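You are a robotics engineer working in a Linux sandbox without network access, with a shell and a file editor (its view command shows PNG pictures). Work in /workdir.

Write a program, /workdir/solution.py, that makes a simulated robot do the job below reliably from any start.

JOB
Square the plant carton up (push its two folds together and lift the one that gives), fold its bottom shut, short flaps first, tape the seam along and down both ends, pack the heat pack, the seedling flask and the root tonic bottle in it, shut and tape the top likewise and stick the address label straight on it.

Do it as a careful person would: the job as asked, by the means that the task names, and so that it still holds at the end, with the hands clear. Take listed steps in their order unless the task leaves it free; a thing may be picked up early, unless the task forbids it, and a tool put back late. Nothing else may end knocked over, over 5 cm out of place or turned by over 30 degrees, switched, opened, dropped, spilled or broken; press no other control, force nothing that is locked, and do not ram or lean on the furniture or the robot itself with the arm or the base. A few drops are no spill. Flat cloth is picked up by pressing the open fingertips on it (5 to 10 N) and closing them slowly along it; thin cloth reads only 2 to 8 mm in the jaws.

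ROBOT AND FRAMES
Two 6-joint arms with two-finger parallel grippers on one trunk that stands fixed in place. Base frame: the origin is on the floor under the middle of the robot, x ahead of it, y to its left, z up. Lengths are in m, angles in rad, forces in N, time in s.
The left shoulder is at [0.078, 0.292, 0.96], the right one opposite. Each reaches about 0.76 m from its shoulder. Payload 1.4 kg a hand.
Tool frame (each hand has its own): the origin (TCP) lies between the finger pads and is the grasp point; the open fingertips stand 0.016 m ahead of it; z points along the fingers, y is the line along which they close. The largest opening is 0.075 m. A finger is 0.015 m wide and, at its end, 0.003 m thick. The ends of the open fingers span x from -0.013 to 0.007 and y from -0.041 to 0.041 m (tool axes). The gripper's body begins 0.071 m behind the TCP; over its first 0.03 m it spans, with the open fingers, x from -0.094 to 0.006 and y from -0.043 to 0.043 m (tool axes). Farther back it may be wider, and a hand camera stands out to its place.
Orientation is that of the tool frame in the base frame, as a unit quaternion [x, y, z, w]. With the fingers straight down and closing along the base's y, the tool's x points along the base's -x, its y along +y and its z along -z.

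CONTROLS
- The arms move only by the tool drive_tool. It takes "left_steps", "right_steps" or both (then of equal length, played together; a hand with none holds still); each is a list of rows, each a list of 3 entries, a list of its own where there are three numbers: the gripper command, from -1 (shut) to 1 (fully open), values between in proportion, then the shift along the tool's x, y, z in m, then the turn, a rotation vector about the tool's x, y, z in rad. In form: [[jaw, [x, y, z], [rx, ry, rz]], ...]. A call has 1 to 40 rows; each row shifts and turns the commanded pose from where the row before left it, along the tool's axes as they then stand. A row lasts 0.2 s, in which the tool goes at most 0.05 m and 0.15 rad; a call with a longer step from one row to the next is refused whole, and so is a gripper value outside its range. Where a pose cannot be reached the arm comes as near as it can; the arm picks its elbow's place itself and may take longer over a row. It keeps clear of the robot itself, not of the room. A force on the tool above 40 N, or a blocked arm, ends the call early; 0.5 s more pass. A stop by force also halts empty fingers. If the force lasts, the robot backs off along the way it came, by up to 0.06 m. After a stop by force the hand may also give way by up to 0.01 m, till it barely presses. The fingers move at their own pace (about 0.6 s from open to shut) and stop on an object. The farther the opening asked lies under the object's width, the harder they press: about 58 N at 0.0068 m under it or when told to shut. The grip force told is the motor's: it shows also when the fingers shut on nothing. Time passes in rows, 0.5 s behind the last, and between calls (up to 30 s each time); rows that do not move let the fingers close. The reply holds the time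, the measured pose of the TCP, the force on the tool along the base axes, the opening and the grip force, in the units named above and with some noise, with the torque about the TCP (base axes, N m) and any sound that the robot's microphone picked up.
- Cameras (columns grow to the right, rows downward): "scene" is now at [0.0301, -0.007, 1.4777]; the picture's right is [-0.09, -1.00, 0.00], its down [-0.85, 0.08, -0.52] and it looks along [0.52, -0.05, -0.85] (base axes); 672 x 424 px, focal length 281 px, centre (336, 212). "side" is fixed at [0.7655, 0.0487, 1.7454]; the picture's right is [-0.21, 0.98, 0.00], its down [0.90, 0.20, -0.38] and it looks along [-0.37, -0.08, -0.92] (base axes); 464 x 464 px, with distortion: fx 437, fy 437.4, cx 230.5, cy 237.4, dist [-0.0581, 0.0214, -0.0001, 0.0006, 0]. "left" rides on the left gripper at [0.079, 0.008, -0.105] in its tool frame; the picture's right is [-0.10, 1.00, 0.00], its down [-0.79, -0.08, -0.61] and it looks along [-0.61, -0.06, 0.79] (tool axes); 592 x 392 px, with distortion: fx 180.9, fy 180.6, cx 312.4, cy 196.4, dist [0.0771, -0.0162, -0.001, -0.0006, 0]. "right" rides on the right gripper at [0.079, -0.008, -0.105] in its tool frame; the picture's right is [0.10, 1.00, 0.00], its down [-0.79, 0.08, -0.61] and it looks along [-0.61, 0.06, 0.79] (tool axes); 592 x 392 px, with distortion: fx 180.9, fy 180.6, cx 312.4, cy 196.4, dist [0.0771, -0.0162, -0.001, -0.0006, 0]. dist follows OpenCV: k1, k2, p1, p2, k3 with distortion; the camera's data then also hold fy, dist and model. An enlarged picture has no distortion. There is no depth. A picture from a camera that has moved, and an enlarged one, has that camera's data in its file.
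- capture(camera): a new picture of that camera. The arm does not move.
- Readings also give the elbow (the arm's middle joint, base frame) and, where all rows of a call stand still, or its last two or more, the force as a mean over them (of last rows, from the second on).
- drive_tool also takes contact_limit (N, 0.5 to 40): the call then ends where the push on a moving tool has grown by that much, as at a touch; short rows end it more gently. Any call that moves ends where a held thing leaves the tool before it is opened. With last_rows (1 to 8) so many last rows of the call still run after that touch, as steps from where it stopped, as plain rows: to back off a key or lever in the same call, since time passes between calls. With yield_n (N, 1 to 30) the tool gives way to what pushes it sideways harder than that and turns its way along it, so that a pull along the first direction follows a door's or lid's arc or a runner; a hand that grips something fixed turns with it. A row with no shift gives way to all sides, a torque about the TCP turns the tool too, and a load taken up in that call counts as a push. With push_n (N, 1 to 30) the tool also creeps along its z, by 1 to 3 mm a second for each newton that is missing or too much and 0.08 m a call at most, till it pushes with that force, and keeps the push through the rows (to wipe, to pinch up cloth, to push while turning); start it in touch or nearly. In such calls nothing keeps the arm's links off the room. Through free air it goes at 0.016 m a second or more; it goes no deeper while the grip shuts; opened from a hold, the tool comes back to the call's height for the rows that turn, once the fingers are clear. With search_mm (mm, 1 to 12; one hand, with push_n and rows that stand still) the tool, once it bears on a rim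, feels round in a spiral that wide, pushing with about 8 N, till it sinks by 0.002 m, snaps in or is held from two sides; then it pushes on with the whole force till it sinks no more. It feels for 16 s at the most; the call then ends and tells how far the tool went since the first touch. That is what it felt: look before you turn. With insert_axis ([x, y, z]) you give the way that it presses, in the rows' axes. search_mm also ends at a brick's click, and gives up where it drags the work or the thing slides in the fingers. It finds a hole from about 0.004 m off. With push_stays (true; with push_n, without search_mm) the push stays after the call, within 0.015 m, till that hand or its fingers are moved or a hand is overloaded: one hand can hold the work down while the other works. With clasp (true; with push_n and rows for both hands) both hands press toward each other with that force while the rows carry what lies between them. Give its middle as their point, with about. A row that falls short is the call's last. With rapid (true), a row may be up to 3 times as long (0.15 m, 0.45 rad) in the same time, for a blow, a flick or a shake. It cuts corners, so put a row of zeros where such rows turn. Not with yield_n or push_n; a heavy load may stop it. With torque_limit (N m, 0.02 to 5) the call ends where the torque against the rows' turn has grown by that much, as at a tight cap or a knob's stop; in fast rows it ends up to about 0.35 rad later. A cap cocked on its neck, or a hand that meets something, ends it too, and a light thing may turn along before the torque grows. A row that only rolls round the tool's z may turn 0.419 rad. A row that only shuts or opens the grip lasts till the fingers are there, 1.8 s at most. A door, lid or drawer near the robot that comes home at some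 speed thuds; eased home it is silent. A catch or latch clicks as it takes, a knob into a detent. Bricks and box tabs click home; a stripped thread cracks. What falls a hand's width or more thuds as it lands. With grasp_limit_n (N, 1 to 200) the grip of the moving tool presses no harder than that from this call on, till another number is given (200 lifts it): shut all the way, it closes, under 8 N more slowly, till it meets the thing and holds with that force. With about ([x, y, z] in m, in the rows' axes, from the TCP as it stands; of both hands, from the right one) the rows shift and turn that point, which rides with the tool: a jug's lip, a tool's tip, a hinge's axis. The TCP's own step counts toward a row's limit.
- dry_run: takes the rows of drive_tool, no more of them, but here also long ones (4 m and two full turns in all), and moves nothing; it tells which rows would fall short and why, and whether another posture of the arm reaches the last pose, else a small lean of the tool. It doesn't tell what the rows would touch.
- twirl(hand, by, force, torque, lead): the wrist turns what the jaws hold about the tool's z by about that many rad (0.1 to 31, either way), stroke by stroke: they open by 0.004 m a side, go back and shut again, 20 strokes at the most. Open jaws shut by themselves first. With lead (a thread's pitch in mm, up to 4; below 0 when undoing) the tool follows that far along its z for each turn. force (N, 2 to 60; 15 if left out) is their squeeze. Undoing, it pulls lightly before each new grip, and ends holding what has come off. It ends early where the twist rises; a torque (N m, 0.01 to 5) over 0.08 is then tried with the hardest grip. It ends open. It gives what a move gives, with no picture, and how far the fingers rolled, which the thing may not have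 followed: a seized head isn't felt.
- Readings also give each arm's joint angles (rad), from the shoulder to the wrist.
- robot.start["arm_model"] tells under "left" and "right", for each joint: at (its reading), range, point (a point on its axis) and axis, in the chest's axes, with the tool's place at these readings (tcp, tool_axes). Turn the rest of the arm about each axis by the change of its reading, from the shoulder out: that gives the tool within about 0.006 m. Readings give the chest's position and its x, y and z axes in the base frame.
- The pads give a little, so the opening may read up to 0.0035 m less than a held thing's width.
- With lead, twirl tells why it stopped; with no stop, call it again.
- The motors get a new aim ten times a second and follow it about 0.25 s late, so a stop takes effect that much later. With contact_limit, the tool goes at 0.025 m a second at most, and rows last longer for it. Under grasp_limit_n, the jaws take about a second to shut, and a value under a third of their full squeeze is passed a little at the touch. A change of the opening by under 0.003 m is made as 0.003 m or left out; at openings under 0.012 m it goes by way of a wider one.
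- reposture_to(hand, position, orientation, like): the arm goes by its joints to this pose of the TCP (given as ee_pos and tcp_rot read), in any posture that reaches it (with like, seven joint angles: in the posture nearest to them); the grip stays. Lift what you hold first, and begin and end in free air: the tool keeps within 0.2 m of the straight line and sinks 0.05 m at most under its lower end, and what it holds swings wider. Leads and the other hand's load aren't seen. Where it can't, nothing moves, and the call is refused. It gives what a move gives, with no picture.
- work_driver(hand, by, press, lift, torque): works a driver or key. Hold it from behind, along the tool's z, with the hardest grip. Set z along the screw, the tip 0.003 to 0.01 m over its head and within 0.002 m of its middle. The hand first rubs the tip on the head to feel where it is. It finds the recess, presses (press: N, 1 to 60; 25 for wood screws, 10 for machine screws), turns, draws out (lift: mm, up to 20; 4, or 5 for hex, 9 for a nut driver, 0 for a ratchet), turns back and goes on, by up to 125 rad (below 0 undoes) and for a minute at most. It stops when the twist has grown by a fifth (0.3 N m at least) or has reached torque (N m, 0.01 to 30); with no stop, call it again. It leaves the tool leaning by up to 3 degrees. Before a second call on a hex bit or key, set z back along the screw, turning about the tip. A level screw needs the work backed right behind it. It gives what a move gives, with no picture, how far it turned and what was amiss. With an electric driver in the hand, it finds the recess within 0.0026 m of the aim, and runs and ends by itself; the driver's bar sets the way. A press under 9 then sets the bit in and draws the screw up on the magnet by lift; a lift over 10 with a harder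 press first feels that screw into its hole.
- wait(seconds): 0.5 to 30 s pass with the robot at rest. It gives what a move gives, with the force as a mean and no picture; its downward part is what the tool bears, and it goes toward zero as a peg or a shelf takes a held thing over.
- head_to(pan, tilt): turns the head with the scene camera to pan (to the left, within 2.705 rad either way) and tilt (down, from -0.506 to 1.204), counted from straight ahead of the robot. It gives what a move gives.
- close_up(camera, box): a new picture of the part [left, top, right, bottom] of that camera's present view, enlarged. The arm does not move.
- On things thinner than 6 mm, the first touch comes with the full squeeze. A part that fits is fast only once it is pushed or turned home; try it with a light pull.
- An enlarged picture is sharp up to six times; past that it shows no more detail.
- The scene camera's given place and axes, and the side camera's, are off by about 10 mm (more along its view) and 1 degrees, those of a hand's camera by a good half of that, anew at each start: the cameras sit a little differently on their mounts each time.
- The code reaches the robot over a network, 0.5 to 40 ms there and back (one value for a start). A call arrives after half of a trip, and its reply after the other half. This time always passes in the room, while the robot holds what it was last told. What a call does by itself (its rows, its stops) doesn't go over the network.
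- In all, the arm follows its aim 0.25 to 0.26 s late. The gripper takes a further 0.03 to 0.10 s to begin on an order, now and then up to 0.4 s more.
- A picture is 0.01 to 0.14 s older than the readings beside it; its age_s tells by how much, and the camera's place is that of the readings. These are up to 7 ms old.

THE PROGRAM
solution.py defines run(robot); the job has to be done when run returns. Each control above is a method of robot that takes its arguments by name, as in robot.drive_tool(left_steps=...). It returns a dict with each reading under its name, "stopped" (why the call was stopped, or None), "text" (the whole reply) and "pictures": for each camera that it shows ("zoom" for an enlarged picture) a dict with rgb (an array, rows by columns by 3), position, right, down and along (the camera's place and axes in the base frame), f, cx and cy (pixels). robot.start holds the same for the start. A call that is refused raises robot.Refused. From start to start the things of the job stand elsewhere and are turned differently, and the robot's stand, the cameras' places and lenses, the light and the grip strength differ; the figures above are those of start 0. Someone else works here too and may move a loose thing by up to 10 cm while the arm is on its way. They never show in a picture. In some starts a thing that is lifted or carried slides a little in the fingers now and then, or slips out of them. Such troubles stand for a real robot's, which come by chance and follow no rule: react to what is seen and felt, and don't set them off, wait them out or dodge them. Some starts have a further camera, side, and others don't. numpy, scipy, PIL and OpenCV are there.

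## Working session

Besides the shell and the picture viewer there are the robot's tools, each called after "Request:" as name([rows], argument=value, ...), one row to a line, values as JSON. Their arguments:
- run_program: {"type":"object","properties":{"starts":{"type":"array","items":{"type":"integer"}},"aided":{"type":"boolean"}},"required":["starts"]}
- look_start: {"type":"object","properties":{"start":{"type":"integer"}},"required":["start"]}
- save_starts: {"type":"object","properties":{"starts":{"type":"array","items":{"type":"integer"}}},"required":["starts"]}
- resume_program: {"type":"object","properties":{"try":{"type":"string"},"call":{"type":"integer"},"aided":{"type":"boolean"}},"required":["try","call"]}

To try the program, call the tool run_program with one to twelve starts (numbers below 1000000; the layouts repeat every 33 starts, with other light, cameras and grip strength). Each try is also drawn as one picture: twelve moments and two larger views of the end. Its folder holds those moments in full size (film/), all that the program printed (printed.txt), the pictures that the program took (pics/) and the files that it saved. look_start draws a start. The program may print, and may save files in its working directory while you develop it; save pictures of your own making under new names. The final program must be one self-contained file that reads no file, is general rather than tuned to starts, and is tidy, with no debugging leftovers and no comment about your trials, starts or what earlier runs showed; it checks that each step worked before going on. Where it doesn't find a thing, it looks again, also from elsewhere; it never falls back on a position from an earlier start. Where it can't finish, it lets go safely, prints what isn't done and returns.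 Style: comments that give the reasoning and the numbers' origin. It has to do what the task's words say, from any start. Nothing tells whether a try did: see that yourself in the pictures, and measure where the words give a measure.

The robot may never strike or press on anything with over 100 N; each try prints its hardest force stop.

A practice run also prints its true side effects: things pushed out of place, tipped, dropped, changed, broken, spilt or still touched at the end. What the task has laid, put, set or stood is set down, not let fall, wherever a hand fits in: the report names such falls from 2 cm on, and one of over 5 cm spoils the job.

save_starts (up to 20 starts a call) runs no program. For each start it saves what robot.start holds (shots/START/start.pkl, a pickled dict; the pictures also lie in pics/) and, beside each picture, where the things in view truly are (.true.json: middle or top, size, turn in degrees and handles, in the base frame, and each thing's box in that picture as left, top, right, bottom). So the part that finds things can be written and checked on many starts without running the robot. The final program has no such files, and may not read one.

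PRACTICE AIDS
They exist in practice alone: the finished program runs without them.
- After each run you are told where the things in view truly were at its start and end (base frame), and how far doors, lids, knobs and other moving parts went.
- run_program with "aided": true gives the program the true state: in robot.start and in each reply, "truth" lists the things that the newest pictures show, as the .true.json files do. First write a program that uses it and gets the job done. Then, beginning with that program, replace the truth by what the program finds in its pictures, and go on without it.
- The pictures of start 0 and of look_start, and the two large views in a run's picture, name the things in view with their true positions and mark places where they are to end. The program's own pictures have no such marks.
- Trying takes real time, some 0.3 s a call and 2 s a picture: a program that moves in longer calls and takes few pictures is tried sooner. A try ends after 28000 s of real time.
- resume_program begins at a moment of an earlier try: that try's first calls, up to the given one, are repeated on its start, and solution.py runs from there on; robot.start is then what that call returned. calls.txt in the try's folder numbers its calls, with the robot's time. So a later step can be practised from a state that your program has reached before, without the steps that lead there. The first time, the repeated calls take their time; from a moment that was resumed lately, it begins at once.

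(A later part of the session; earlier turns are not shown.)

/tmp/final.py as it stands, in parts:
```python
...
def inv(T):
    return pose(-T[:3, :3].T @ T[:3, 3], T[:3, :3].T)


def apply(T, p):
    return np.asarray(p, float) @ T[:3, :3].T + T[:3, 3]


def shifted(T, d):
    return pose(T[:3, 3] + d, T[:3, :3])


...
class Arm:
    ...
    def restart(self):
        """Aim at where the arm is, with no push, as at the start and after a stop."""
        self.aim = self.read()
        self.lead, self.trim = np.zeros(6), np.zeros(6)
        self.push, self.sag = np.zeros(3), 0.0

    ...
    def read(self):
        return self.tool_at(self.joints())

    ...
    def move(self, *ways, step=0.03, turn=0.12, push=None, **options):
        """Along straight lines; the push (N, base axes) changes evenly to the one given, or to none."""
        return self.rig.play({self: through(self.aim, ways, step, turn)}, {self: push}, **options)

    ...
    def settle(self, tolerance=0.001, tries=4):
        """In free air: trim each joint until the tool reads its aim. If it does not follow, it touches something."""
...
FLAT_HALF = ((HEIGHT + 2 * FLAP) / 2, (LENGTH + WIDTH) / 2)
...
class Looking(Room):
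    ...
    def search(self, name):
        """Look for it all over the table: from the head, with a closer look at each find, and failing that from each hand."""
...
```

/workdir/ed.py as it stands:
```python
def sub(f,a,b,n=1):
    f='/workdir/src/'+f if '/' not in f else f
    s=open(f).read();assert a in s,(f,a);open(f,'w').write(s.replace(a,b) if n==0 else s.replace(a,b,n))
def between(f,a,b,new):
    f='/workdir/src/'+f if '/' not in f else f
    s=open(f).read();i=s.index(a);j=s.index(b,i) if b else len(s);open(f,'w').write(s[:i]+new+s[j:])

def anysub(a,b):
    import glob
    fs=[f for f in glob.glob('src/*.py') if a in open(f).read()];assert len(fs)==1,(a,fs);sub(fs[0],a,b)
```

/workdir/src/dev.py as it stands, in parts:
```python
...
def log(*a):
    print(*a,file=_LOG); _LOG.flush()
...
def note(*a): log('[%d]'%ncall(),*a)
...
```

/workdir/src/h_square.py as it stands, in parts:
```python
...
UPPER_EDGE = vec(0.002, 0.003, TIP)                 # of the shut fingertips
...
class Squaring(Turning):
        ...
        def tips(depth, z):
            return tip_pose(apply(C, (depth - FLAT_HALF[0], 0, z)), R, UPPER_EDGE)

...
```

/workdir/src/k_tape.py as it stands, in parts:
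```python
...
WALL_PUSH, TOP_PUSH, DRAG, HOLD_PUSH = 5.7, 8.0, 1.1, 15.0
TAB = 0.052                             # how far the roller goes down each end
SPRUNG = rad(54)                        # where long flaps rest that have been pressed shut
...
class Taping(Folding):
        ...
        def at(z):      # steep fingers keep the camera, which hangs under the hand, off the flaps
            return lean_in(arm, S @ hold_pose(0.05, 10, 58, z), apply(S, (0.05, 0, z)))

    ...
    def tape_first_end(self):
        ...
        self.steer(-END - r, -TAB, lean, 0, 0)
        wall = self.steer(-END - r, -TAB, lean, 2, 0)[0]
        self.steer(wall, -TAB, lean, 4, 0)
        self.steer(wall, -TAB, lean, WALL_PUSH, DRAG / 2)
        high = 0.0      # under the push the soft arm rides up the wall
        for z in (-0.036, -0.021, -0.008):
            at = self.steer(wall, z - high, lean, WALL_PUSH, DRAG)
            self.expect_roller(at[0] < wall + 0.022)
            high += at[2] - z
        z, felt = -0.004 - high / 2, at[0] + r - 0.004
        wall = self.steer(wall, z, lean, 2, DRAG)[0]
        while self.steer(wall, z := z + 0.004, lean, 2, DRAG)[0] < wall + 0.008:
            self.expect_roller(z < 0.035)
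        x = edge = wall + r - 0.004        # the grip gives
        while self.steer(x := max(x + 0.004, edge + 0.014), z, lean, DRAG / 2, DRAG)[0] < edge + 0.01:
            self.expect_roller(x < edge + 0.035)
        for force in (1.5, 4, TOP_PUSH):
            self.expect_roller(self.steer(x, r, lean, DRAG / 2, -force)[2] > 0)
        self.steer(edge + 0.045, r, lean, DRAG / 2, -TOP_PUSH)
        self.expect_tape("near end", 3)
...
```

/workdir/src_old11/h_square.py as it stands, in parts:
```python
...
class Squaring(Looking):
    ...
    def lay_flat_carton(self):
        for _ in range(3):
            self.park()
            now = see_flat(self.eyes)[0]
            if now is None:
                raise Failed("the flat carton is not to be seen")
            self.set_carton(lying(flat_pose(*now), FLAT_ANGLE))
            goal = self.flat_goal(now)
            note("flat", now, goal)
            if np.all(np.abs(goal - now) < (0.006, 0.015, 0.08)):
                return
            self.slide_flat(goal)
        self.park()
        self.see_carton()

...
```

```bash
cd /workdir && cat src/h_square.py
```

```text
# ------------------------------------------------------------ squaring it up

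FLAT_ANGLE = rad(2)
ENTRY_X = 0.374         # from here on the left wrist clears the platform with the fingers as low as 33 degrees
OVERBEND = rad(137)     # as far as the walls go
TIP_MIDDLE = vec(0.002, 0, TIP)
OUTER_TIP = vec(0.002, -MAX_OPENING / 2, TIP)       # the tip of the right hand's right finger
UPPER_EDGE = vec(0.002, 0.003, TIP)                 # of the shut fingertips
LOWER_EDGE = vec(0.002, -0.003, TIP)
PIN = 18
SET_TIME = 6            # s that a crease is held bent, for it takes its set slowly
LEANS = np.radians((35, 27, 20, 12))                # the more the lifting finger leans, the less it needs friction


def rest_angle(bent):
    """Where the walls come to rest after they were bent this far."""
    return bent - rad(44) - rad(11) * math.cos(bent - rad(44))


def lifting_pose(C, angle, lean, pitch, off=0.0, x=-0.11):
    """The right hand with its outer finger against the right fold, as the right wall stands at this angle.

    The fold rests on the pad at first, the tip just under it; later the tip bears on the wall's face.
    """
    s = min(1.0, angle / rad(50))
    reach = 0.148 + off - (0.005 * math.tan(lean)) * (1 - s) - 0.008 * s
    lean += s * (LEANS[0] - lean)
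    point = (x, -0.035 - reach * math.cos(angle) - 0.003 * math.sin(angle), 0.002 + reach * math.sin(angle) * (1 - 0.2 * (1 - s)))
    return tip_pose(apply(C, point), C[:3, :3] @ rot(EY, -pitch + s * (pitch - 0.2)) @ rot(EX, lean) @ frame(-UP, EY), OUTER_TIP)


class Squaring(Turning):
    """The steps that turn the flat carton into a square tube."""

    def flat_goal(self, now):
        """Where the flat carton leaves room for both hands, with a free way there."""
        others = [t for name, t in self.things.items() if name not in ("carton", *ITEMS)]
        prints = [t.shell([0], 8) for name, t in self.things.items() if name in ("feeder", "gun")]
        far = max(self.table_edge + 0.395, corners(flat_pose(*now), FLAT_HALF)[:, 0].max())
        hand = hand_balls(MAX_OPENING)

        def gaps(place):
            return vec(*(Thing(flat_pose(*place), (*FLAT_HALF, 1.0)).gap(balls) for balls in prints))

        need = np.minimum(gaps(now), 0.012)

        def cost(goal):
            way = np.array([gaps(now + s * (goal - now)) for s in (0.25, 0.5, 0.75, 1.0)])
            C = flat_pose(*goal)
            room = clearance(placed_balls(lifting_pose(C, 0.0, LEANS[-1], 0.6, 0.012), hand), others)
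            return -(0.08 * abs(goal[2] - 0.05) + 0.05 * np.linalg.norm(goal[:2] - now[:2]) + 0.1 * abs(goal[1])
                     + 5 * max(0, ENTRY_X - (goal[0] - FLAT_HALF[0] * math.cos(goal[2])))
                     + 5 * max(0, corners(C, FLAT_HALF)[:, 0].max() - far) + 0.3 * max(0, goal[0] - 0.515)
                     + 5 * np.maximum(need - way.min(0), 0).sum() + 2 * max(0, 0.01 - room) + 0.3 * max(0, 0.035 - room))

        steps = [(0.02, 0, 0), (0, 0.02, 0), (0, 0, 0.1), (0, 0.02, 0.1), (0, 0.02, -0.1), (0.02, 0, 0.1), (0.02, 0, -0.1)]
        return max((climb(cost, (max(now[0], 0.505), now[1], yaw), steps, 4) for yaw in (0.05, now[2])), key=lambda r: r[1])[0]

    def slide_flat(self, goal):
        """Both hands press their shut fingertips on the flat carton and draw it along."""
        now, arms = self.carton.as_flat(), self.rig.arms
        way = [now] + line(now, flat_pose(*goal), 0.012, 0.05)
        spots = ([vec(-0.07, 0.135, FLAT_TOP - 0.003)], [vec(-0.07, y, FLAT_TOP) for y in (-0.025, -0.08)])
        options = {arm: [[tip_pose(apply(C, spot), rot(UP, -heading * SIDE[arm.hand]) @ rot(EY, -lean) @ frame(-UP, EY)) for C in way]
                         for lean in (0.4, 0.55, 0.7) for heading in (0.55, 0.8, 0.3) for spot in own] for arm, own in zip(arms, spots)}
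        *chosen, _ = self.best_ways({arm: [[shifted(path[0], 0.06 * UP), path[0], path[-1]] for path in paths] for arm, paths in options.items()},
                                       [lying(C, 0.0) for C in (now, now, way[-1])], dict.fromkeys(arms, 0.0), 0.008)
        note("slide flat", chosen, _)
        holds = {arm: options[arm][i] for arm, i in zip(arms, chosen)}
        for arm, path in holds.items():
            arm.jaw, arm.push_at = SHUT, TIP_MIDDLE
            self.travel(arm, shifted(path[0], 0.06 * UP))
        self.check_carton()
        self.rig.move_both(*(path[0] for path in holds.values()), step=0.02)
        self.rig.move_both(*(arm.aim for arm in arms), pushes=(-7 * UP, -7 * UP))
        drags = [2 * unit((path[-1] - path[0])[:3, 3]) - 7 * UP for path in holds.values()]
        self.rig.play({arm: path[1:] for arm, path in holds.items()}, {arm: [drag] * (len(way) - 1) for arm, drag in zip(arms, drags)})
        behind = [np.clip((arm.aim - arm.read())[:3, 3], -0.015, 0.015) * (1, 1, 0) for arm in arms]
        note("behind", behind)
        self.rig.move_both(*(shifted(arm.aim, d) for arm, d in zip(arms, behind)), step=0.005, pushes=drags)
        self.rig.move_both(*(path[-1] for path in holds.values()))
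        self.rig.move_both(*(shifted(arm.aim, 0.06 * UP) for arm in arms))
        self.set_carton(lying(way[-1], FLAT_ANGLE))

    def lay_flat_carton(self):
        for slides_left in (3, 2, 1, 0):
            self.park()
            now = see_flat(self.eyes)[0]
            if now is None:
                raise Mishap("the flat carton is not to be seen")
            self.set_carton(lying(flat_pose(*now), FLAT_ANGLE))
            goal = self.flat_goal(now)
            note("flat", now, goal)
            if not slides_left or np.all(np.abs(goal - now) < (0.006, 0.015, 0.08)):
                return
            self.slide_flat(goal)

    def plan_lift(self, C, beside):
        """The right hand's lean and pitch with most room at the fold, of those that keep off the left arm; and that room."""
        right, best = self.rig.right, (-1.0, None)
        for lift in [(lean, pitch) for lean in LEANS for pitch in (0.2, 0.4, 0.6)]:
            room = min(0.008, self.gap(right, lifting_pose(C, 0.0, *lift, 0.012), ("table", "carton", "arm"), MAX_OPENING))
            if room > best[0] and all(balls_gap(self.balls(right, lifting_pose(C, rad(a), *lift), MAX_OPENING), beside) > 0.002
                                      for a in (0, 15, 30, 50, 90, 135)):
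                best = (room, lift)
        return best

    def entry_axes(self, C):
        """The left hand's axes, as low as may be, that leave both hands room to work."""
        left, best = self.rig.left, (-0.005, None)
        for pitch, heading in ((p, h) for p in np.radians(np.arange(32, 60, 2)) for h in (-0.2, -0.1, 0.0, 0.1, 0.2)):
            R = rot(UP, heading) @ rot(EY, pitch) @ frame(EX, UP)
            T = tip_pose(apply(C, (-FLAT_HALF[0] - 0.006, 0, 0.005)), R, UPPER_EDGE)
            if self.gap(left, T, ("table", "carton", "arm"), 0.0) > 0.008:
                room = self.plan_lift(C, self.balls(left, shifted(T, 0.02 * C[:3, 0]), 0.0))[0]
                if room > best[0] + 0.004:
                    best = (room, R)
                if room > 0.004:
                    break
        if best[1] is None:
            raise Mishap("the hands find no room at the flat carton")
        return best[1]

    def pin_lower_layer(self, R):
        """Slip the left fingertips in between the two layers and press the lower one on the table.

        Without that the stiff creases keep the carton flat, and it would rise as one with the lifted fold.
        The tips grip too well to wedge their way in. So they first hook the upper flap and bend it up as
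        far as it goes, by 20 degrees, of which it keeps 7: a gap that they pass freely.
        """
        left, right = self.rig.arms
        C = self.carton.as_flat()
        X = C[:3, 0]
        left.jaw, right.jaw = SHUT, OPEN
        left.push_at, right.push_at = UPPER_EDGE, TIP_MIDDLE

        def tips(depth, z):
            return tip_pose(apply(C, (depth - FLAT_HALF[0], 0, z)), R, UPPER_EDGE)

        steady = max((tip_pose(apply(C, (0.0, -0.02, FLAT_TOP)), rot(UP, heading) @ rot(EY, -lean) @ frame(-UP, EY))
                      for heading in (1.3, 1.1, 0.9) for lean in (0.55, 0.7)),
                     key=lambda T: min(right.margin(shifted(T, 0.05 * UP)), 0.15))
        self.travel(left, tips(-0.006, 0.05))
        self.travel(right, shifted(steady, 0.05 * UP))
        self.check_carton()
        right.move(steady, step=0.02)
        right.move(steady, push=-17 * UP - 3 * X)
        left.move(tips(-0.006, 0.012), step=0.015)
        left.settle(0.0007)
        left.move(tips(-0.006, 0.0055), step=0.003)
        left.settle(0.0007)
        note("at edge", apply(inv(C) @ left.read(), UPPER_EDGE))
        left.move(tips(0.003, 0.0055), step=0.002, push=3 * X)
        note("entered", apply(inv(C) @ left.read(), UPPER_EDGE))
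        left.move(tips(0.005, 0.012), step=0.003, push=4 * X + 3.5 * UP)
        for z in (0.04, 0.044, 0.048, 0.052):
            left.move(tips(0.011, z), step=0.003, push=left.push)
            if apply(left.read(), UPPER_EDGE)[2] > TABLE + 0.034:
                break
        self.rig.call("wait", seconds=3)
        note("hooked", apply(inv(C) @ left.read(), UPPER_EDGE))
        if DEBUG: DEBUG("hooked")
        left.move(tips(-0.004, 0.03), step=0.004)
        left.move(tips(-0.006, 0.013), step=0.005)
        left.settle(0.001)
        left.move(tips(0.006, 0.012), tips(0.017, 0.011), step=0.003)
        note("in", apply(inv(C) @ left.read(), UPPER_EDGE))
        left.push_at = LOWER_EDGE
        left.move(tips(0.015, 0.008), step=0.001, push=-PIN * UP + X)
        right.move(right.aim)
        right.move_by(0.05 * UP)
        self.park(right)
        view = self.eyes.close(corners(C, FLAT_HALF), margin=0.1)
        seen = flat_pose(*fit_flat(view, vec(*C[:2, 3], yaw_of(C)), ~covered(view, self.hiding(), 0.015)))
        self.set_carton(lying(seen, FLAT_ANGLE))
        x, _, z = apply(inv(seen) @ left.read(), LOWER_EDGE)
        note("pinned depth %.4f z %.4f" % (x + FLAT_HALF[0], z), apart(C, seen))
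        if DEBUG: DEBUG("pinned")
        if x + FLAT_HALF[0] < 0.002 or z > 0.004:      # pressed hard, the tips read 6 mm lower than they are
            raise Mishap("the fingertips did not get into the carton")

    def open_carton(self):
        """Lift the right fold, pressing it toward the left one, and bend the walls up."""
        (left, right), C = self.rig.arms, self.carton.as_flat()
        room, lift = self.plan_lift(C, self.balls(left))
        note("lift", room, lift)
        if room < -0.005:
            raise Mishap("the right hand finds no room at the fold")
        right.push_at = OUTER_TIP
        beside = lifting_pose(C, 0.0, *lift, 0.01)
        self.travel(right, shifted(beside, 0.09 * UP))
        right.move(shifted(beside, 0.01 * UP))
        right.settle()
        right.move(beside, step=0.004)
        right.move(lifting_pose(C, 0.0, *lift), step=0.003, push=6 * C[:3, 1])
        self.bend_walls(C, lift, 0.0, rad(97))

    def bend_walls(self, C, lift, start, end):
        """Turn the right wall from start to end, follow it back as it springs, and take both hands off."""
        (left, right), Y = self.rig.arms, C[:3, 1]
        angles = np.linspace(start, end, math.ceil((end - start) / rad(3)) + 1)[1:]
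        # The creases yield at about 3 N across the wall; a squeeze keeps the fold from slipping off the pad.
        self.rig.play({right: [lifting_pose(C, a, *lift) for a in angles]},
                      {right: [3 * (UP * math.cos(a) + Y * math.sin(a)) + 6 * Y * max(0, math.cos(a)) ** 4 for a in angles]})
        self.rig.call("wait", seconds=SET_TIME)
        if DEBUG: DEBUG("bent")
        rest = rest_angle(end)
        right.move(*(lifting_pose(C, a, *lift) for a in np.linspace(end, rest + rad(5), 11)))
        right.move(shifted(right.aim, -0.04 * Y), shifted(right.aim, -0.06 * Y + 0.05 * UP), step=0.015)
        left.move(left.aim)
        out = -FLAT_HALF[0] - 0.008 - apply(inv(C) @ left.aim, LOWER_EDGE)[0]
        left.move(shifted(left.aim, 0.012 * UP), shifted(left.aim, 0.03 * UP + out * C[:3, 0]), step=0.015)
        self.set_carton(lying(C, rest), lying(C, max(start, FLAT_ANGLE)))

    def plan_overbend(self, carton):
        """The room counts that for the next step too, which saves a push."""
        (left, right), C, angles = self.rig.arms, carton.as_flat(), np.linspace(carton.angle, OVERBEND, 4)
        pins = [tip_pose(apply(C, (x, y, BOARD)), rot(UP, heading) @ rot(EY, pitch) @ frame(EX, UP), LOWER_EDGE)
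                for x in (-0.10, -0.11) for y in (0.07, 0.09, 0.11) for pitch in np.radians((34, 42, 50)) for heading in (0, -0.3, 0.3)]
        lifts = [(lean, pitch, 0.0, x) for x in (-0.01, -0.04, -0.08) for lean in LEANS[:2] for pitch in (0.2, 0.5)]
        i, k, room = self.best_ways({left: [[T] * 4 for T in pins], right: [[lifting_pose(C, a, *lift) for a in angles] for lift in lifts]},
                                    [lying(C, a) for a in angles], {left: 0.0, right: MAX_OPENING}, 0.012)
        note("overbend", carton.T[:2, 3], i, k, room)
        if room > 0.002:        # it cannot exceed the board's thickness
            room = self.plan_turn(0, self.spot(FOLDING_SPOT), lying(C, math.pi / 2))[0]
        items = np.vstack([self.things[name].shell() for name in ITEMS])
        room = min(room, *(lying(C, a).gaps(items).min() - 0.008 for a in np.linspace(math.pi / 2, OVERBEND, 6)))
        return room, pins[i], lifts[k]

    def overbend(self):
        """Pin the floor of the half-open tube and bend the walls on past square, as far as they spring back."""
        _, pin, lift = self.with_room(self.plan_overbend)
        (left, right), C, angle = self.rig.arms, self.carton.as_flat(), self.carton.angle
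        X, Y = C[:3, 0], C[:3, 1]
        left.jaw, right.jaw, left.push_at, right.push_at = SHUT, OPEN, LOWER_EDGE, OUTER_TIP
        beside = shifted(lifting_pose(C, angle, *lift), -0.02 * Y)
        self.travel(right, shifted(beside, 0.04 * UP - 0.02 * Y))
        self.travel(left, shifted(pin, 0.035 * UP - 0.04 * X))
        left.move(shifted(pin, 0.014 * UP - 0.03 * X), shifted(pin, 0.014 * UP), pin, step=0.015)
        left.move(left.aim, push=-14 * UP)
        right.move(beside, step=0.015)
        self.bend_walls(C, lift, angle, OVERBEND)

    def square_up(self):
        for _ in range(5):
            if self.carton.angle > rad(25):
                break
            self.lay_flat_carton()
            self.pin_lower_layer(self.entry_axes(self.carton.as_flat()))
            self.open_carton()
            self.park(self.rig.right, self.rig.left)
            self.see_carton(shear=True)
        else:
            raise Mishap("the carton does not open")
        for _ in range(5):
            self.overbend()
            self.park(self.rig.right, self.rig.left)
            self.see_carton(shear=True)
            if self.carton.angle > rad(86):
                return
        raise Mishap("the carton does not stay square")
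```

```bash
cd /workdir && for s in 253 254 255 256 257 258 259 260 261 262 263; do echo -n "$s"; grep -E "at edge|entered|hooked \[|\] in \[|pinned depth" runs/148_start$s/log.txt | python3 -c "
import sys,re
o=''
for l in sys.stdin:
    n=[float(x)*1000 for x in re.findall(r'-?\d+\.\d*(?:e-?\d+)?',l)]
    if 'pinned' in l: print('\t',l.split()[0],o,'| depth %.0f z %.0f moved %.0f'%(n[0],n[1],n[2]));o=''
    else: o+=' (%.0f,%.1f)'%(n[0]+131,n[2])
"; done; grep -n "FLAT_HALF =\|FLAT_TOP =\|FLAT_HALF," src/f_carton.py | head -3
```

```text
253	 [221]  (-5,4.4) (4,7.3) (10,35.5) (13,7.8) | depth 7 z -3 moved 1
254	 [246]  (-7,5.9) (1,6.3) (8,38.3) (11,9.9) | depth 5 z -2 moved 0
255	 [231]  (-5,6.2) (-2,6.6) (4,34.7) (6,10.0) | depth -1 z -1 moved 1
	 [271]  (-6,13.6) (2,14.3) (23,38.6) (7,10.8) | depth -2 z -1 moved 3
	 [329]  (-6,6.7) (-1,6.7) (8,35.6) (11,10.8) | depth 4 z -1 moved 1
256	 [248]  (-6,3.9) (-0,5.3) (7,36.8) (8,7.1) | depth 2 z -3 moved 1
	 [288]  (-4,13.1) (7,14.2) (18,39.8) (12,14.6) | depth 14 z 4 moved 7
	 [345]  (-6,5.7) (-2,5.8) (8,37.2) (8,7.7) | depth 4 z -3 moved 2
257	 [317]  (-5,5.6) (2,6.2) (9,35.9) (11,5.7) | depth 4 z -6 moved 2
258	 [250]  (-6,6.1) (1,7.1) (7,36.6) (7,7.9) | depth 2 z -2 moved 0
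	 [316]  (-6,10.1) (4,10.6) (25,41.3) (9,9.7) | depth 1 z -2 moved 4
	 [370]  (-6,4.5) (0,5.9) (11,36.1) (13,9.5) | depth 9 z -2 moved 2
259	 [313]  (-6,4.6) (4,7.9) (10,37.1) (12,7.9) | depth 6 z -2 moved 1
260	 [228]  (-7,5.8) (3,7.8) (9,38.5) (12,8.1) | depth 5 z -2 moved 1
261	 [220]  (-5,6.0) (-2,6.0) (5,37.2) (8,9.5) | depth 1 z 0 moved 2
	 [266]  (-5,8.5) (2,9.2) (8,37.3) (11,10.1) | depth 12 z 1 moved 6
262	 [292]  (-6,4.9) (5,7.6) (10,37.4) (12,8.5) | depth 7 z -2 moved 0
263	 [269]  (-6,5.1) (2,7.0) (8,34.7) (9,8.6) | depth 3 z -1 moved 1
```

```bash
cd /workdir && cat > exp/pins.py <<'E'
import sys,re,glob
for f in sorted(sum((glob.glob('runs/%s_*/log.txt'%r) for r in sys.argv[1:]),[])):
    o='';k=0;L=open(f).read().split('\n')
    for i,l in enumerate(L):
        if not re.search(r'at edge|entered|hooked \[|\] in \[|pinned depth',l): continue
        n=[float(x)*1000 for x in re.findall(r'-?\d+\.\d*(?:e-?\d+)?',l)]
        if 'pinned' in l:
            k+=1
            nxt=next((m for m in L[i+1:] if re.search(r'MISHAP|overbend|at edge',m)),'')
            out='F' if 'fingertips' in nxt else 'ok' if 'overbend' in nxt else 'AGAIN' if 'at edge' in nxt else nxt[:50]
            print(f.split('/')[1].replace('_start',':'),k,o,'| %.1f z %.0f m %.0f'%(n[0],n[1],n[2]),out);o=''
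        else:
            if 'at edge' in l: o=''
            o+=' %.0f,%.0f'%(n[0]+131,n[2])
E
python3 exp/pins.py '11?' '12?' '13?' '140' | sort -t'|' -k2 -n | awk '{print}' | head -48
```

```text
128:216 1  -4,14 1,15 21,43 9,16 | -10.5 z 5 m 15 F
128:216 2  -5,13 3,15 16,37 9,16 | -10.3 z -4 m 12 F
128:227 2  -6,10 3,11 24,39 10,11 | -6.4 z -2 m 11 F
128:227 1  -7,5 -1,5 5,34 6,8 | -4.6 z -2 m 5 F
114:184 3  -5,8 -2,8 12,37 2,10 | -3.5 z -1 m 1 F
114:184 2  -5,8 -2,8 6,37 1,10 | -3.2 z -0 m 0 F
128:216 3  -6,6 -1,7 6,34 8,11 | -2.1 z -1 m 5 F
128:216 4  -4,14 5,15 16,39 11,11 | -0.9 z -2 m 7 F
114:162 3  -6,11 4,11 19,38 12,9 | 0.1 z -0 m 7 F
140:249 1  -6,4 2,7 9,35 9,7 | 0.7 z -4 m 3 F
114:186 1  -5,7 1,7 8,36 8,7 | 0.8 z -3 m 2 F
112:155 1  -5,6 0,6 7,36 9,9 | 1.0 z -2 m 2 F
114:162 1  -6,5 -1,6 6,34 9,8 | 1.0 z -1 m 3 F
140:249 2  -5,10 7,12 18,36 10,9 | 1.6 z -4 m 7 F
114:190 1  -6,4 4,6 10,35 9,8 | 1.7 z -4 m 2 F
112:156 1  -6,6 -1,6 7,38 9,9 | 1.8 z -2 m 1 F
114:162 2  -5,11 4,11 22,41 13,9 | 1.8 z -0 m 6 F
114:184 1  -5,7 0,7 6,35 9,11 | 1.9 z 1 m 1 F
128:200 1  -6,5 3,6 9,36 10,8 | 2.5 z -3 m 2 ok
136:240 1  -6,5 2,7 8,35 11,8 | 2.6 z -2 m 3 ok
114:158 1  -6,6 4,6 10,36 10,9 | 2.7 z -4 m 2 ok
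128:227 3  -6,6 -2,6 9,36 11,9 | 2.7 z -2 m 3 ok
136:233 1  -6,5 4,6 10,35 10,8 | 2.7 z -4 m 1 ok
114:163 1  -6,7 0,7 6,37 9,11 | 2.9 z 1 m 1 ok
128:207 1  -4,6 5,8 11,38 13,9 | 3.0 z -1 m 4 ok
140:247 1  -6,6 1,5 10,39 11,7 | 3.0 z -2 m 3 ok
121:177 1  -6,4 -2,4 5,35 10,8 | 3.1 z -2 m 2 ok
128:218 1  -6,6 5,7 28,60 7,6 | 3.1 z -4 m 1 ok
114:177 1  -6,5 -2,5 5,35 10,8 | 3.2 z -2 m 2 ok
140:252 1  -6,6 3,7 10,37 11,8 | 3.2 z -3 m 2 ok
136:239 1  -7,6 4,7 9,37 11,8 | 3.5 z -5 m 1 ok
114:162 4  -6,5 -0,5 11,35 12,10 | 3.6 z -1 m 4 ok
114:181 1  -6,6 2,6 10,39 12,7 | 3.6 z -1 m 3 ok
128:226 1  -6,5 1,6 8,37 11,6 | 3.6 z -3 m 3 ok
136:238 1  -7,5 3,7 9,35 10,8 | 3.6 z -2 m 1 ok
136:241 1  -7,5 2,5 9,37 11,6 | 3.7 z -5 m 1 ok
114:178 1  -6,6 -1,5 7,38 11,9 | 3.9 z -1 m 1 ok
128:216 5  -6,6 -3,7 7,38 11,11 | 3.9 z -1 m 1 ok
140:243 1  -6,5 1,6 7,36 10,8 | 4.0 z -2 m 0 ok
112:156 2  -5,6 -0,7 11,35 11,10 | 4.4 z -1 m 1 ok
128:202 1  -6,6 -0,6 6,36 11,9 | 4.5 z -2 m 1 ok
136:237 1  -6,6 5,8 17,56 10,7 | 4.7 z -2 m 2 ok
140:244 1  -5,6 3,6 9,34 10,9 | 4.8 z -1 m 0 ok
128:212 1  -7,4 1,5 6,34 11,6 | 4.9 z -4 m 1 ok
140:248 1  -6,5 2,7 7,34 10,7 | 5.0 z -2 m 0 ok
136:234 1  -5,6 -1,6 7,36 12,9 | 5.2 z -0 m 3 ok
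112:147 1  -7,6 -0,6 6,37 11,9 | 5.3 z -1 m 1 ok
136:235 1  -7,6 2,6 8,35 11,9 | 5.4 z -1 m 0 ok
```

```bash
cd /workdir && awk '{n=substr($1,2,length($1)-2)+0; if($1!~/^\[/) {if(on) print} else {on=(n>=198&&n<=300); if(on) print}}' runs/148_start255/log.txt | sed -E 's/ +/ /g; s/0\././g' | cut -c1-170 | head -50; sed -n '/^def see_flat/,/^def /p;/^def fit_flat/,/^def /p' src/*.py | head -70
```

```text
[198] flat [ .5001 -.0016 .0296] [.505 .0009 .05 ]
[201] carton False [ .4957 -.001 .7461] 2.0 [51277] fill .991 off .0053
[213] at edge [-.136 -.0002 .0062]
[214] entered [-.133 .0012 .0066]
[219] hooked [-.1265 .0038 .0347]
 T None None None {'Kb': -16.5, 'Kt': .0, 'bw': 178.0, 'Fb': .0, 'Ft': .0, 'Lb': .3, 'Lt': .0, 'lw': 2.0}
 I heat pack [.565, .378, .751] y-171 t0; flask [.479, .337, .779] y10 t0; bottle [.344, .379, .781] y-174 t0; label [.513, -.31, .815] y-90 t0;
[226] in [-.1249 -.0027 .01 ]
[231] pinned depth -.0014 z -.0013 (np.float64(.0010245006249925144), np.float64(.0019701683565457526))
 T [.504, .072, .742] -88.0 0 {'Kb': -3.9, 'Kt': .0, 'bw': 178.0, 'Fb': -.1, 'Ft': .0, 'Lb': .3, 'Lt': .0, 'lw': 2.0, 'Rb': -.1}
 I heat pack [.565, .378, .751] y-171 t0; flask [.479, .337, .779] y10 t0; bottle [.344, .379, .781] y-174 t0; label [.513, -.31, .815] y-90 t0;
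[231] MISHAP the fingertips did not get into the carton
 T None None None {'Kb': -3.9, 'Kt': .0, 'bw': 178.0, 'Fb': -.1, 'Ft': .0, 'Lb': .3, 'Lt': .0, 'lw': 2.0, 'Rb': -.1}
 I heat pack [.565, .378, .751] y-171 t0; flask [.479, .337, .779] y10 t0; bottle [.344, .379, .781] y-174 t0; label [.513, -.31, .815] y-90 t0;
[237] carton False [.5092 .0004 .7461] 2.0 [70655] fill .947 off .0091
[238] see label scene [ .5082 -.3082] .006300023052406796 share 1.00 moved .0000
[239] see bottle scene [.3392 .3808] .43287224516644957 share .83 moved .0001
[240] fallen? heat pack [.5699 .3701] score .36 share .20
[240] see heat pack scene [.5588 .3791] 1.22322834771303 share .70 moved .0000
[241] see flask scene [.4751 .3388] 6.894638210856859 share 1.00 moved .0000
[243] flat [.5115 .0003 .0405] [.5115 .0003 .05 ]
[246] carton False [.5034 .0004 .7461] 2.0 [53401] fill .990 off .0091
[255] at edge [-.1368 .0006 .0136]
[256] entered [-.1291 -.0018 .0143]
[259] hooked [-.1082 .0046 .0386]
 T [.515, .074, .742] -86.0 0 {'Kb': -2.7, 'Kt': .0, 'bw': 178.0, 'Fb': .1, 'Ft': .3, 'Lb': .3, 'Lt': .0, 'lw': 2.0, 'Rb': -.1}
 I heat pack [.565, .378, .751] y-171 t0; flask [.479, .337, .779] y10 t0; bottle [.344, .379, .781] y-174 t0; label [.513, -.31, .815] y-90 t0;
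[266] in [-.1242 -.0023 .0108]
[271] pinned depth -.0021 z -.0007 (np.float64(.0029603047791219167), np.float64(.033315948161900824))
 T [.514, .074, .742] -86.0 0 {'Kb': -3.6, 'Kt': .0, 'bw': 178.0, 'Fb': -.1, 'Ft': .3, 'Lb': .3, 'Lt': .0, 'lw': 2.0, 'Rb': -.1}
 I heat pack [.565, .378, .751] y-171 t0; flask [.479, .337, .779] y10 t0; bottle [.344, .379, .781] y-174 t0; label [.513, -.31, .815] y-90 t0;
[271] MISHAP the fingertips did not get into the carton
 T None None None {'Kb': -3.6, 'Kt': .0, 'bw': 178.0, 'Fb': -.1, 'Ft': .3, 'Lb': .3, 'Lt': .0, 'lw': 2.0, 'Rb': -.1}
 I heat pack [.565, .378, .751] y-171 t0; flask [.479, .337, .779] y10 t0; bottle [.344, .379, .781] y-174 t0; label [.513, -.31, .815] y-90 t0;
[277] carton False [.5212 .0025 .7461] 2.0 [75489] fill .946 off .0088
[278] see label scene [ .5082 -.3082] .006861662032084069 share 1.00 moved .0000
[279] see bottle scene [.3392 .3806] -2.0533951045009697 share .82 moved .0002
[280] fallen? heat pack [.57 .3701] score .36 share .20
[280] see heat pack scene [.5588 .3792] 1.199245199125956 share .71 moved .0000
[281] see flask scene [.4752 .3388] 5.606845476957866 share 1.00 moved .0000
[283] flat [.5226 .0023 .0788] [ .5151 -.0002 .05 ]
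[283] slide flat [0, 0] .007163489946148016
[286] carton False [.5226 .003 .7461] 2.0 [57966] fill .997 off .0021
[289] behind [array([-.0019, .0017, . ]), array([-.0037, -.0026, -. ])]
[296] flat [.5195 .0022 .0802] [ .5145 -.0003 .05 ]
[299] carton False [.5157 .0035 .7461] 2.0 [61162] fill .990 off .0066
def fit_flat(view, guess, usable=None):
    """x, y and turn of the flat carton from its edges."""
    points, tangents, inward = flat_edges()
    image, x = blur(warmth(view.rgb), 0.8), np.zeros(3)
    for reach in (14, 7, 3):
        C = flat_pose(*(guess + x))
        ok, found, normal = find_edges(view, image, apply(C, points), tangents @ C[:3, :3].T, inward @ C[:3, :3].T,
                                       reach, 8, usable)
        x = robust_fit(lambda x: np.sum((view.project(apply(flat_pose(*(guess + x)), points)) - found) * normal, 1)[ok],
                       x, (0.05, 0.05, 0.3), scale=reach / 4)
    return guess + x


# ----------------------------------------------------------------- clearance
# The gripper's outline was measured in enlarged pictures. Each finger is a wedge, straight along the
# tool's +x side, where the camera stands out on its stalk.

FINGER = ((0.016, -0.003, 0.008, 0.003), (0.005, -0.014, 0.009, 0.004), (-0.006, -0.025, 0.010, 0.006),
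          (-0.023, -0.043, 0.010, 0.015), (-0.040, -0.062, 0.010, 0.025), (-0.052, -0.090, 0.010, 0.028),
          (-0.066, -0.090, 0.010, 0.030))  # z, from x, to x, thickness


def hand_balls(opening):
def see_flat(eyes):
    guess = find_flat(eyes.look())
    if guess is None:
        return None, None
    view = eyes.close(corners(flat_pose(*guess), FLAT_HALF), margin=0.06)
    return fit_flat(view, guess), view


def calibrate(rig, eyes):
```

```bash
cd /workdir && cat rc | head -30; ./rc 148 255 209 214 left; ./rc 148 255 250 257 left;  ./rc 148 255 308 313 left
```

```text
#!/usr/bin/env python3
# ./rc RUN START a b [hand] : calls a..b with aim, told and read poses
import sys,pickle,numpy as np
np.set_printoptions(precision=3,suppress=True,linewidth=200)
run,start,a,b=map(int,sys.argv[1:5]);h=sys.argv[5] if len(sys.argv)>5 else 'left'
for r in pickle.load(open('/workdir/runs/%03d_start%d/rec.pkl'%(run,start),'rb')):
    if a<=r['n']<=b:
        l=r['last'];rows=r['args'].get(h+'_steps')
        print(r['n'],r['name'][:6],len(rows) if rows else '-','aim',r['aim'][h][:3,3],'told',r['told'][h][:3,3],'read',np.array(l[h+'_ee_pos']),'q',np.round(l[h+'_joint angles'],2)[[0,1,3,4,5,6]],'F',np.round(l[h+'_contact_force']),'op %.3f'%l[h+'_opening'],(r['r']['stopped'] or '')[:40])
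209 drive_ 3 aim [ 0.349 -0.011  0.752] told [ 0.35  -0.017  0.751] read [ 0.349 -0.019  0.75 ] q [ 1.16  0.93  1.76  0.13  2.44 -0.36] F [-4.  4.  5.] op 0.000 
210 drive_ 1 aim [ 0.349 -0.011  0.752] told [ 0.351 -0.02   0.744] read [ 0.35  -0.022  0.75 ] q [ 1.16  0.94  1.75  0.12  2.44 -0.38] F [-2.  2.  2.] op 0.000 
211 drive_ 1 aim [ 0.349 -0.011  0.752] told [ 0.348 -0.025  0.743] read [ 0.349 -0.023  0.75 ] q [ 1.16  0.94  1.76  0.11  2.44 -0.37] F [1. 3. 2.] op 0.000 
212 drive_ 1 aim [ 0.349 -0.011  0.752] told [ 0.343 -0.017  0.739] read [ 0.348 -0.023  0.75 ] q [ 1.17  0.93  1.75  0.13  2.44 -0.37] F [1. 0. 2.] op 0.000 
213 drive_ 1 aim [ 0.349 -0.011  0.752] told [ 0.348 -0.022  0.748] read [ 0.349 -0.022  0.75 ] q [ 1.16  0.93  1.75  0.12  2.44 -0.37] F [ 1. -2.  2.] op 0.000 
214 drive_ 5 aim [ 0.358 -0.01   0.752] told [ 0.347 -0.019  0.746] read [ 0.352 -0.02   0.75 ] q [ 1.16  0.94  1.74  0.13  2.44 -0.4 ] F [-8.  2.  3.] op 0.000 
250 drive_ 1 aim [ 0.36  -0.01   0.758] told [ 0.36  -0.023  0.754] read [ 0.359 -0.019  0.759] q [ 1.16  0.94  1.76  0.06  2.51 -0.42] F [-3.  3.  5.] op 0.000 
251 drive_ 1 aim [ 0.36  -0.01   0.758] told [ 0.362 -0.023  0.749] read [ 0.359 -0.019  0.758] q [ 1.16  0.94  1.76  0.06  2.52 -0.43] F [-6.  8.  6.] op 0.000 
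252 drive_ 1 aim [ 0.36  -0.01   0.758] told [ 0.363 -0.024  0.746] read [ 0.36  -0.019  0.758] q [ 1.16  0.94  1.76  0.06  2.52 -0.43] F [-6.  4.  6.] op 0.000 
253 drive_ 1 aim [ 0.36  -0.01   0.758] told [ 0.363 -0.025  0.743] read [ 0.36  -0.02   0.758] q [ 1.16  0.95  1.75  0.06  2.52 -0.42] F [-8.  7.  8.] op 0.000 
254 drive_ 3 aim [ 0.36  -0.01   0.751] told [ 0.363 -0.026  0.74 ] read [ 0.36  -0.02   0.757] q [ 1.16  0.96  1.75  0.06  2.53 -0.42] F [-8.  8. 11.] op 0.000 
255 drive_ 1 aim [ 0.36  -0.01   0.751] told [ 0.363 -0.026  0.734] read [ 0.36  -0.02   0.756] q [ 1.16  0.96  1.75  0.04  2.53 -0.44] F [-9. -2. 10.] op 0.000 
256 drive_ 5 aim [ 0.369 -0.01   0.751] told [ 0.36  -0.022  0.725] read [ 0.368 -0.022  0.757] q [ 1.15  0.96  1.74  0.02  2.53 -0.47] F [-12.   2.   9.] op 0.000 
257 drive_ 3 aim [ 0.371 -0.01   0.758] told [ 0.38  -0.026  0.734] read [ 0.369 -0.021  0.76 ] q [ 1.14  0.95  1.75  0.02  2.52 -0.48] F [-10.  -4.   1.] op 0.000 
308 drive_ 1 aim [ 0.368 -0.011  0.751] told [ 0.366 -0.024  0.746] read [ 0.369 -0.021  0.754] q [ 1.13  0.9   1.98 -0.38  2.41 -0.75] F [-2.  3.  5.] op 0.000 
309 drive_ 1 aim [ 0.368 -0.011  0.751] told [ 0.367 -0.025  0.743] read [ 0.367 -0.023  0.754] q [ 1.14  0.91  1.97 -0.39  2.42 -0.74] F [-2.  4.  6.] op 0.000 
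310 drive_ 1 aim [ 0.368 -0.011  0.751] told [ 0.364 -0.027  0.742] read [ 0.369 -0.022  0.753] q [ 1.13  0.91  1.97 -0.39  2.41 -0.76] F [-2.  2.  5.] op 0.000 
311 drive_ 1 aim [ 0.368 -0.011  0.751] told [ 0.366 -0.022  0.74 ] read [ 0.367 -0.024  0.754] q [ 1.14  0.9   1.97 -0.39  2.41 -0.75] F [ 1. -0.  2.] op 0.000 
312 drive_ 5 aim [ 0.377 -0.01   0.751] told [ 0.362 -0.023  0.743] read [ 0.373 -0.023  0.754] q [ 1.13  0.91  1.98 -0.41  2.4  -0.78] F [-9.  2.  6.] op 0.000 
313 drive_ 3 aim [ 0.379 -0.01   0.758] told [ 0.383 -0.023  0.746] read [ 0.377 -0.022  0.76 ] q [ 1.12  0.89  1.98 -0.4   2.4  -0.79] F [-5. -2. -2.] op 0.000 
```

```bash
cd /workdir && for f in runs/148_*/log.txt runs/140_*/log.txt runs/136_*/log.txt; do python3 - $f <<'E'
import sys,re
L=open(sys.argv[1]).read().split('\n');o=''
for i,l in enumerate(L):
    kb=lambda: (re.search(r"'Kb': (-?[\d.]+)",L[i+1]) or [0,'?'])[1]
    n=lambda:[float(x)*1000 for x in re.findall(r'-?\d+\.\d*(?:e-?\d+)?',l)]
    if 'hooked [' in l: o+=' [h %.0f,%.0f %s'%(n()[0]+131,n()[2],kb())
    if '] in [' in l: o+=' in %.0f,%.0f'%(n()[0]+131,n()[2])
    if 'pinned depth' in l: o+=' p %.1f %s]'%(n()[0],kb())
print(sys.argv[1].split('start')[1][:3],o)
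E
done
```

```text
253  [h 10,36 -19.4 in 13,8 p 7.2 -6.1]
254  [h 8,38 -20.6 in 11,10 p 4.8 -7.0]
255  [h 4,35 -16.5 in 6,10 p -1.4 -3.9] [h 23,39 -2.7 in 7,11 p -2.1 -3.6] [h 8,36 -20.5 in 11,11 p 4.5 -8.2]
256  [h 7,37 -21.3 in 8,7 p 2.0 -7.2] [h 18,40 -3.9 in 12,15 p 14.2 0.6] [h 8,37 -24.7 in 8,8 p 3.7 -10.2]
257  [h 9,36 -22.5 in 11,6 p 4.5 -7.8]
258  [h 7,37 -20.9 in 7,8 p 1.6 -6.8] [h 25,41 -6.2 in 9,10 p 0.8 -5.4] [h 11,36 -22.9 in 13,10 p 9.4 -9.2]
259  [h 10,37 -21.7 in 12,8 p 6.0 -6.9]
260  [h 9,38 -21.4 in 12,8 p 4.7 -7.5]
261  [h 5,37 -20.1 in 8,10 p 1.3 -7.0] [h 8,37 -26.9 in 11,10 p 11.5 -12.3]
262  [h 10,37 -21.3 in 12,8 p 7.3 -7.1]
263  [h 8,35 -19.3 in 9,9 p 3.4 -6.0]
242  [h 9,36 -21.7 in 12,7 p 6.4 -7.3]
243  [h 7,36 -20.4 in 10,8 p 4.0 -7.1]
244  [h 9,34 -17.4 in 10,9 p 4.8 -4.1]
245  [h 10,35 -19.6 in 12,8 p 7.8 -6.0]
246  [h 11,37 -20.8 in 14,9 p 8.3 -6.6]
247  [h 10,39 -25.4 in 11,7 p 3.0 -9.6]
248  [h 7,34 -19.6 in 10,7 p 5.0 -6.3]
249  [h 9,35 -19.7 in 9,7 p 0.7 -5.0] [h 18,36 -4.3 in 10,9 p 1.6 -4.7] [h 11,36 -23.7 in 11,9 p 7.6 -9.3]
250  [h 8,37 -19.6 in 12,10 p 5.6 -6.8]
251  [h 21,57 -3.4 in 9,7 p 5.8 -2.8]
252  [h 10,37 -20.8 in 11,8 p 3.2 -6.3]
231  [h 9,39 -22.7 in 12,8 p 6.8 -8.5]
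232  [h 7,37 -21.2 in 10,8 p 7.2 -7.8]
233  [h 10,35 -20.2 in 10,8 p 2.7 -6.3]
234  [h 7,36 -19.6 in 12,9 p 5.2 -6.6]
235  [h 8,35 -18.1 in 11,9 p 5.4 -5.1]
236  [h 10,37 -21.4 in 12,7 p 6.3 -6.7]
237  [h 17,56 -3.2 in 10,7 p 4.7 -3.2]
238  [h 9,35 -19.1 in 10,8 p 3.6 -5.6]
239  [h 9,37 -20.8 in 11,8 p 3.5 -6.3]
240  [h 8,35 -20.0 in 11,8 p 2.6 -6.3]
241  [h 9,37 -22.8 in 11,6 p 3.7 -7.6]
```

```bash
cd /workdir && python3 - <<'E'
exec(open('ed.py').read())
sub('h_square.py','''        left.move(tips(-0.006, 0.012), step=0.015)
        left.settle(0.0007)
        left.move(tips(-0.006, 0.0055), step=0.003)
        left.settle(0.0007)
        note("at edge", apply(inv(C) @ left.read(), UPPER_EDGE))
''','''        for _ in range(3):
            for z, step in ((0.012, 0.015), (0.0055, 0.003)):
                left.move(tips(-0.006, z), step=step)
                left.settle(0.0007)
            note("at edge", apply(inv(C) @ left.read(), UPPER_EDGE))
            if apply(inv(C) @ left.read(), UPPER_EDGE)[2] < 0.0078:
                break
            C = shifted(C, -0.005 * X)      # the tips stand on the flap, so its edge is nearer than it looked
            left.restart()
            left.move(tips(-0.001, 0.025), tips(-0.006, 0.025))
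''')
sub('h_square.py','if x + FLAT_HALF[0] < 0.002 or z > 0.004:','if x + FLAT_HALF[0] < 0.001 or z > 0.004:')
sub('k_tape.py','TAB = 0.052                             # how far the roller goes down each end','TAB = 0.05                              # how far the roller goes down each end: just short of the wall\'s middle')
sub('k_tape.py','''            high += at[2] - z
''','''            high += at[2] - z
            if z < -0.03:       # a roller that starts on the other seam's tape begins a new strip as it leaves it
                self.rig.sounds = self.rig.sounds.split("snap")[-1]
''')
E
./md 148 255 2 1 "hooked pinned"
```

```text
resume try runs/148_start255 call 183
```

Request:
resume_program(try="runs/148_start255", call=183, aided=true)

```text
start 255: the program ran to its end; ended at 451 s after 137 calls; force stops 0; side effects: none; picture: runs/149_start255/film.png
truly, at the start (base frame, m): heat pack middle [0.432, 0.24, 0.751], turned 87.0 degrees; plant carton inside top [0.426, 0.07, 0.818], turned -90.0 degrees; seedling flask middle [0.645, 0.077, 0.779], turned -20.0 degrees; root tonic bottle middle [0.366, 0.274, 0.781], turned 168.0 degrees; address label middle [0.513, -0.31, 0.815], turned -90.0 degrees; plant carton back bottom flap middle [0.382, -0.08, 0.751], turned to 0.0 degrees (shut 90.0, open 0.0); plant carton left bottom flap middle [0.386, 0.105, 0.748], turned to 0.0 degrees (shut 90.0, open 0.0); plant carton front bottom flap middle [0.382, 0.07, 0.742], turned to 0.0 degrees (shut 90.0, open 0.0); plant carton left wall middle [0.476, 0.105, 0.748], turned to 2.0 degrees (shut 90.0, open 0.0); plant carton back wall middle [0.476, -0.08, 0.751], turned to 178.0 degrees (shut 90.0, open 0.0); green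 tape gun middle [0.507, 0.379, 0.769], turned 2.0 degrees; plant carton left top flap middle [0.566, 0.105, 0.748], turned to 0.0 degrees (shut 90.0, open 0.0); plant carton front top flap middle [0.57, 0.07, 0.742], turned to 0.0 degrees (shut 90.0, open 0.0); plant carton back top flap middle [0.57, -0.08, 0.751], turned to 0.0 degrees (shut 90.0, open 0.0); label feeder middle [0.539, -0.31, 0.777], turned -90.0 degrees
truly, at the end (base frame, m): plant carton middle [0.511, 0.077, 0.742], turned -88.0 degrees; heat pack middle [0.565, 0.378, 0.751], turned -171.0 degrees; plant carton inside top [0.462, 0.076, 0.818], turned -88.0 degrees; seedling flask middle [0.479, 0.337, 0.779], turned 10.0 degrees; root tonic bottle middle [0.344, 0.379, 0.781], turned -174.0 degrees; address label middle [0.513, -0.31, 0.815], turned -90.0 degrees; green tape gun middle [0.247, 0.619, 0.769], turned -22.0 degrees; pot deck middle [0.518, -0.595, 0.754], turned -2.0 degrees; parts block middle [0.408, -0.82, 0.748], turned -90.0 degrees; level float middle [0.408, -0.863, 0.789], turned -90.0 degrees; plant carton left bottom flap middle [0.417, 0.187, 0.819], turned to 0.2 degrees (shut 90.0, open 0.0); label feeder middle [0.539, -0.31, 0.777], turned -90.0 degrees
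truly, parts that move: plant carton back bottom flap turns from 90 (shut) to 0 (open) degrees: 0 at the start, -22.3 to 0.6 on the way, -7.9 at the end; plant carton left bottom flap turns from 90 (shut) to 0 (open) degrees: 0 at the start, 0 to 0.4 on the way, 0.2 at the end; plant carton front bottom flap turns from 90 (shut) to 0 (open) degrees: 0 at the start, -1.3 to 0.2 on the way, -0 at the end; plant carton left wall turns from 90 (shut) to 0 (open) degrees: 2 at the start, 2 to 135 on the way, 90.8 at the end; plant carton back wall turns from 90 (shut) to 0 (open) degrees: 178 at the start, 45 to 178 on the way, 89.2 at the end; plant carton left top flap turns from 90 (shut) to 0 (open) degrees: 0 at the start, 0 to 0 on the way, -0 at the end; plant carton front top flap turns from 90 (shut) to 0 (open) degrees: 0 at the start, 0 to 0.5 on the way, 0.4 at the end; plant carton back top flap turns from 90 (shut) to 0 (open) degrees: 0 at the start, 0 to 0 on the way, 0 at the end
```

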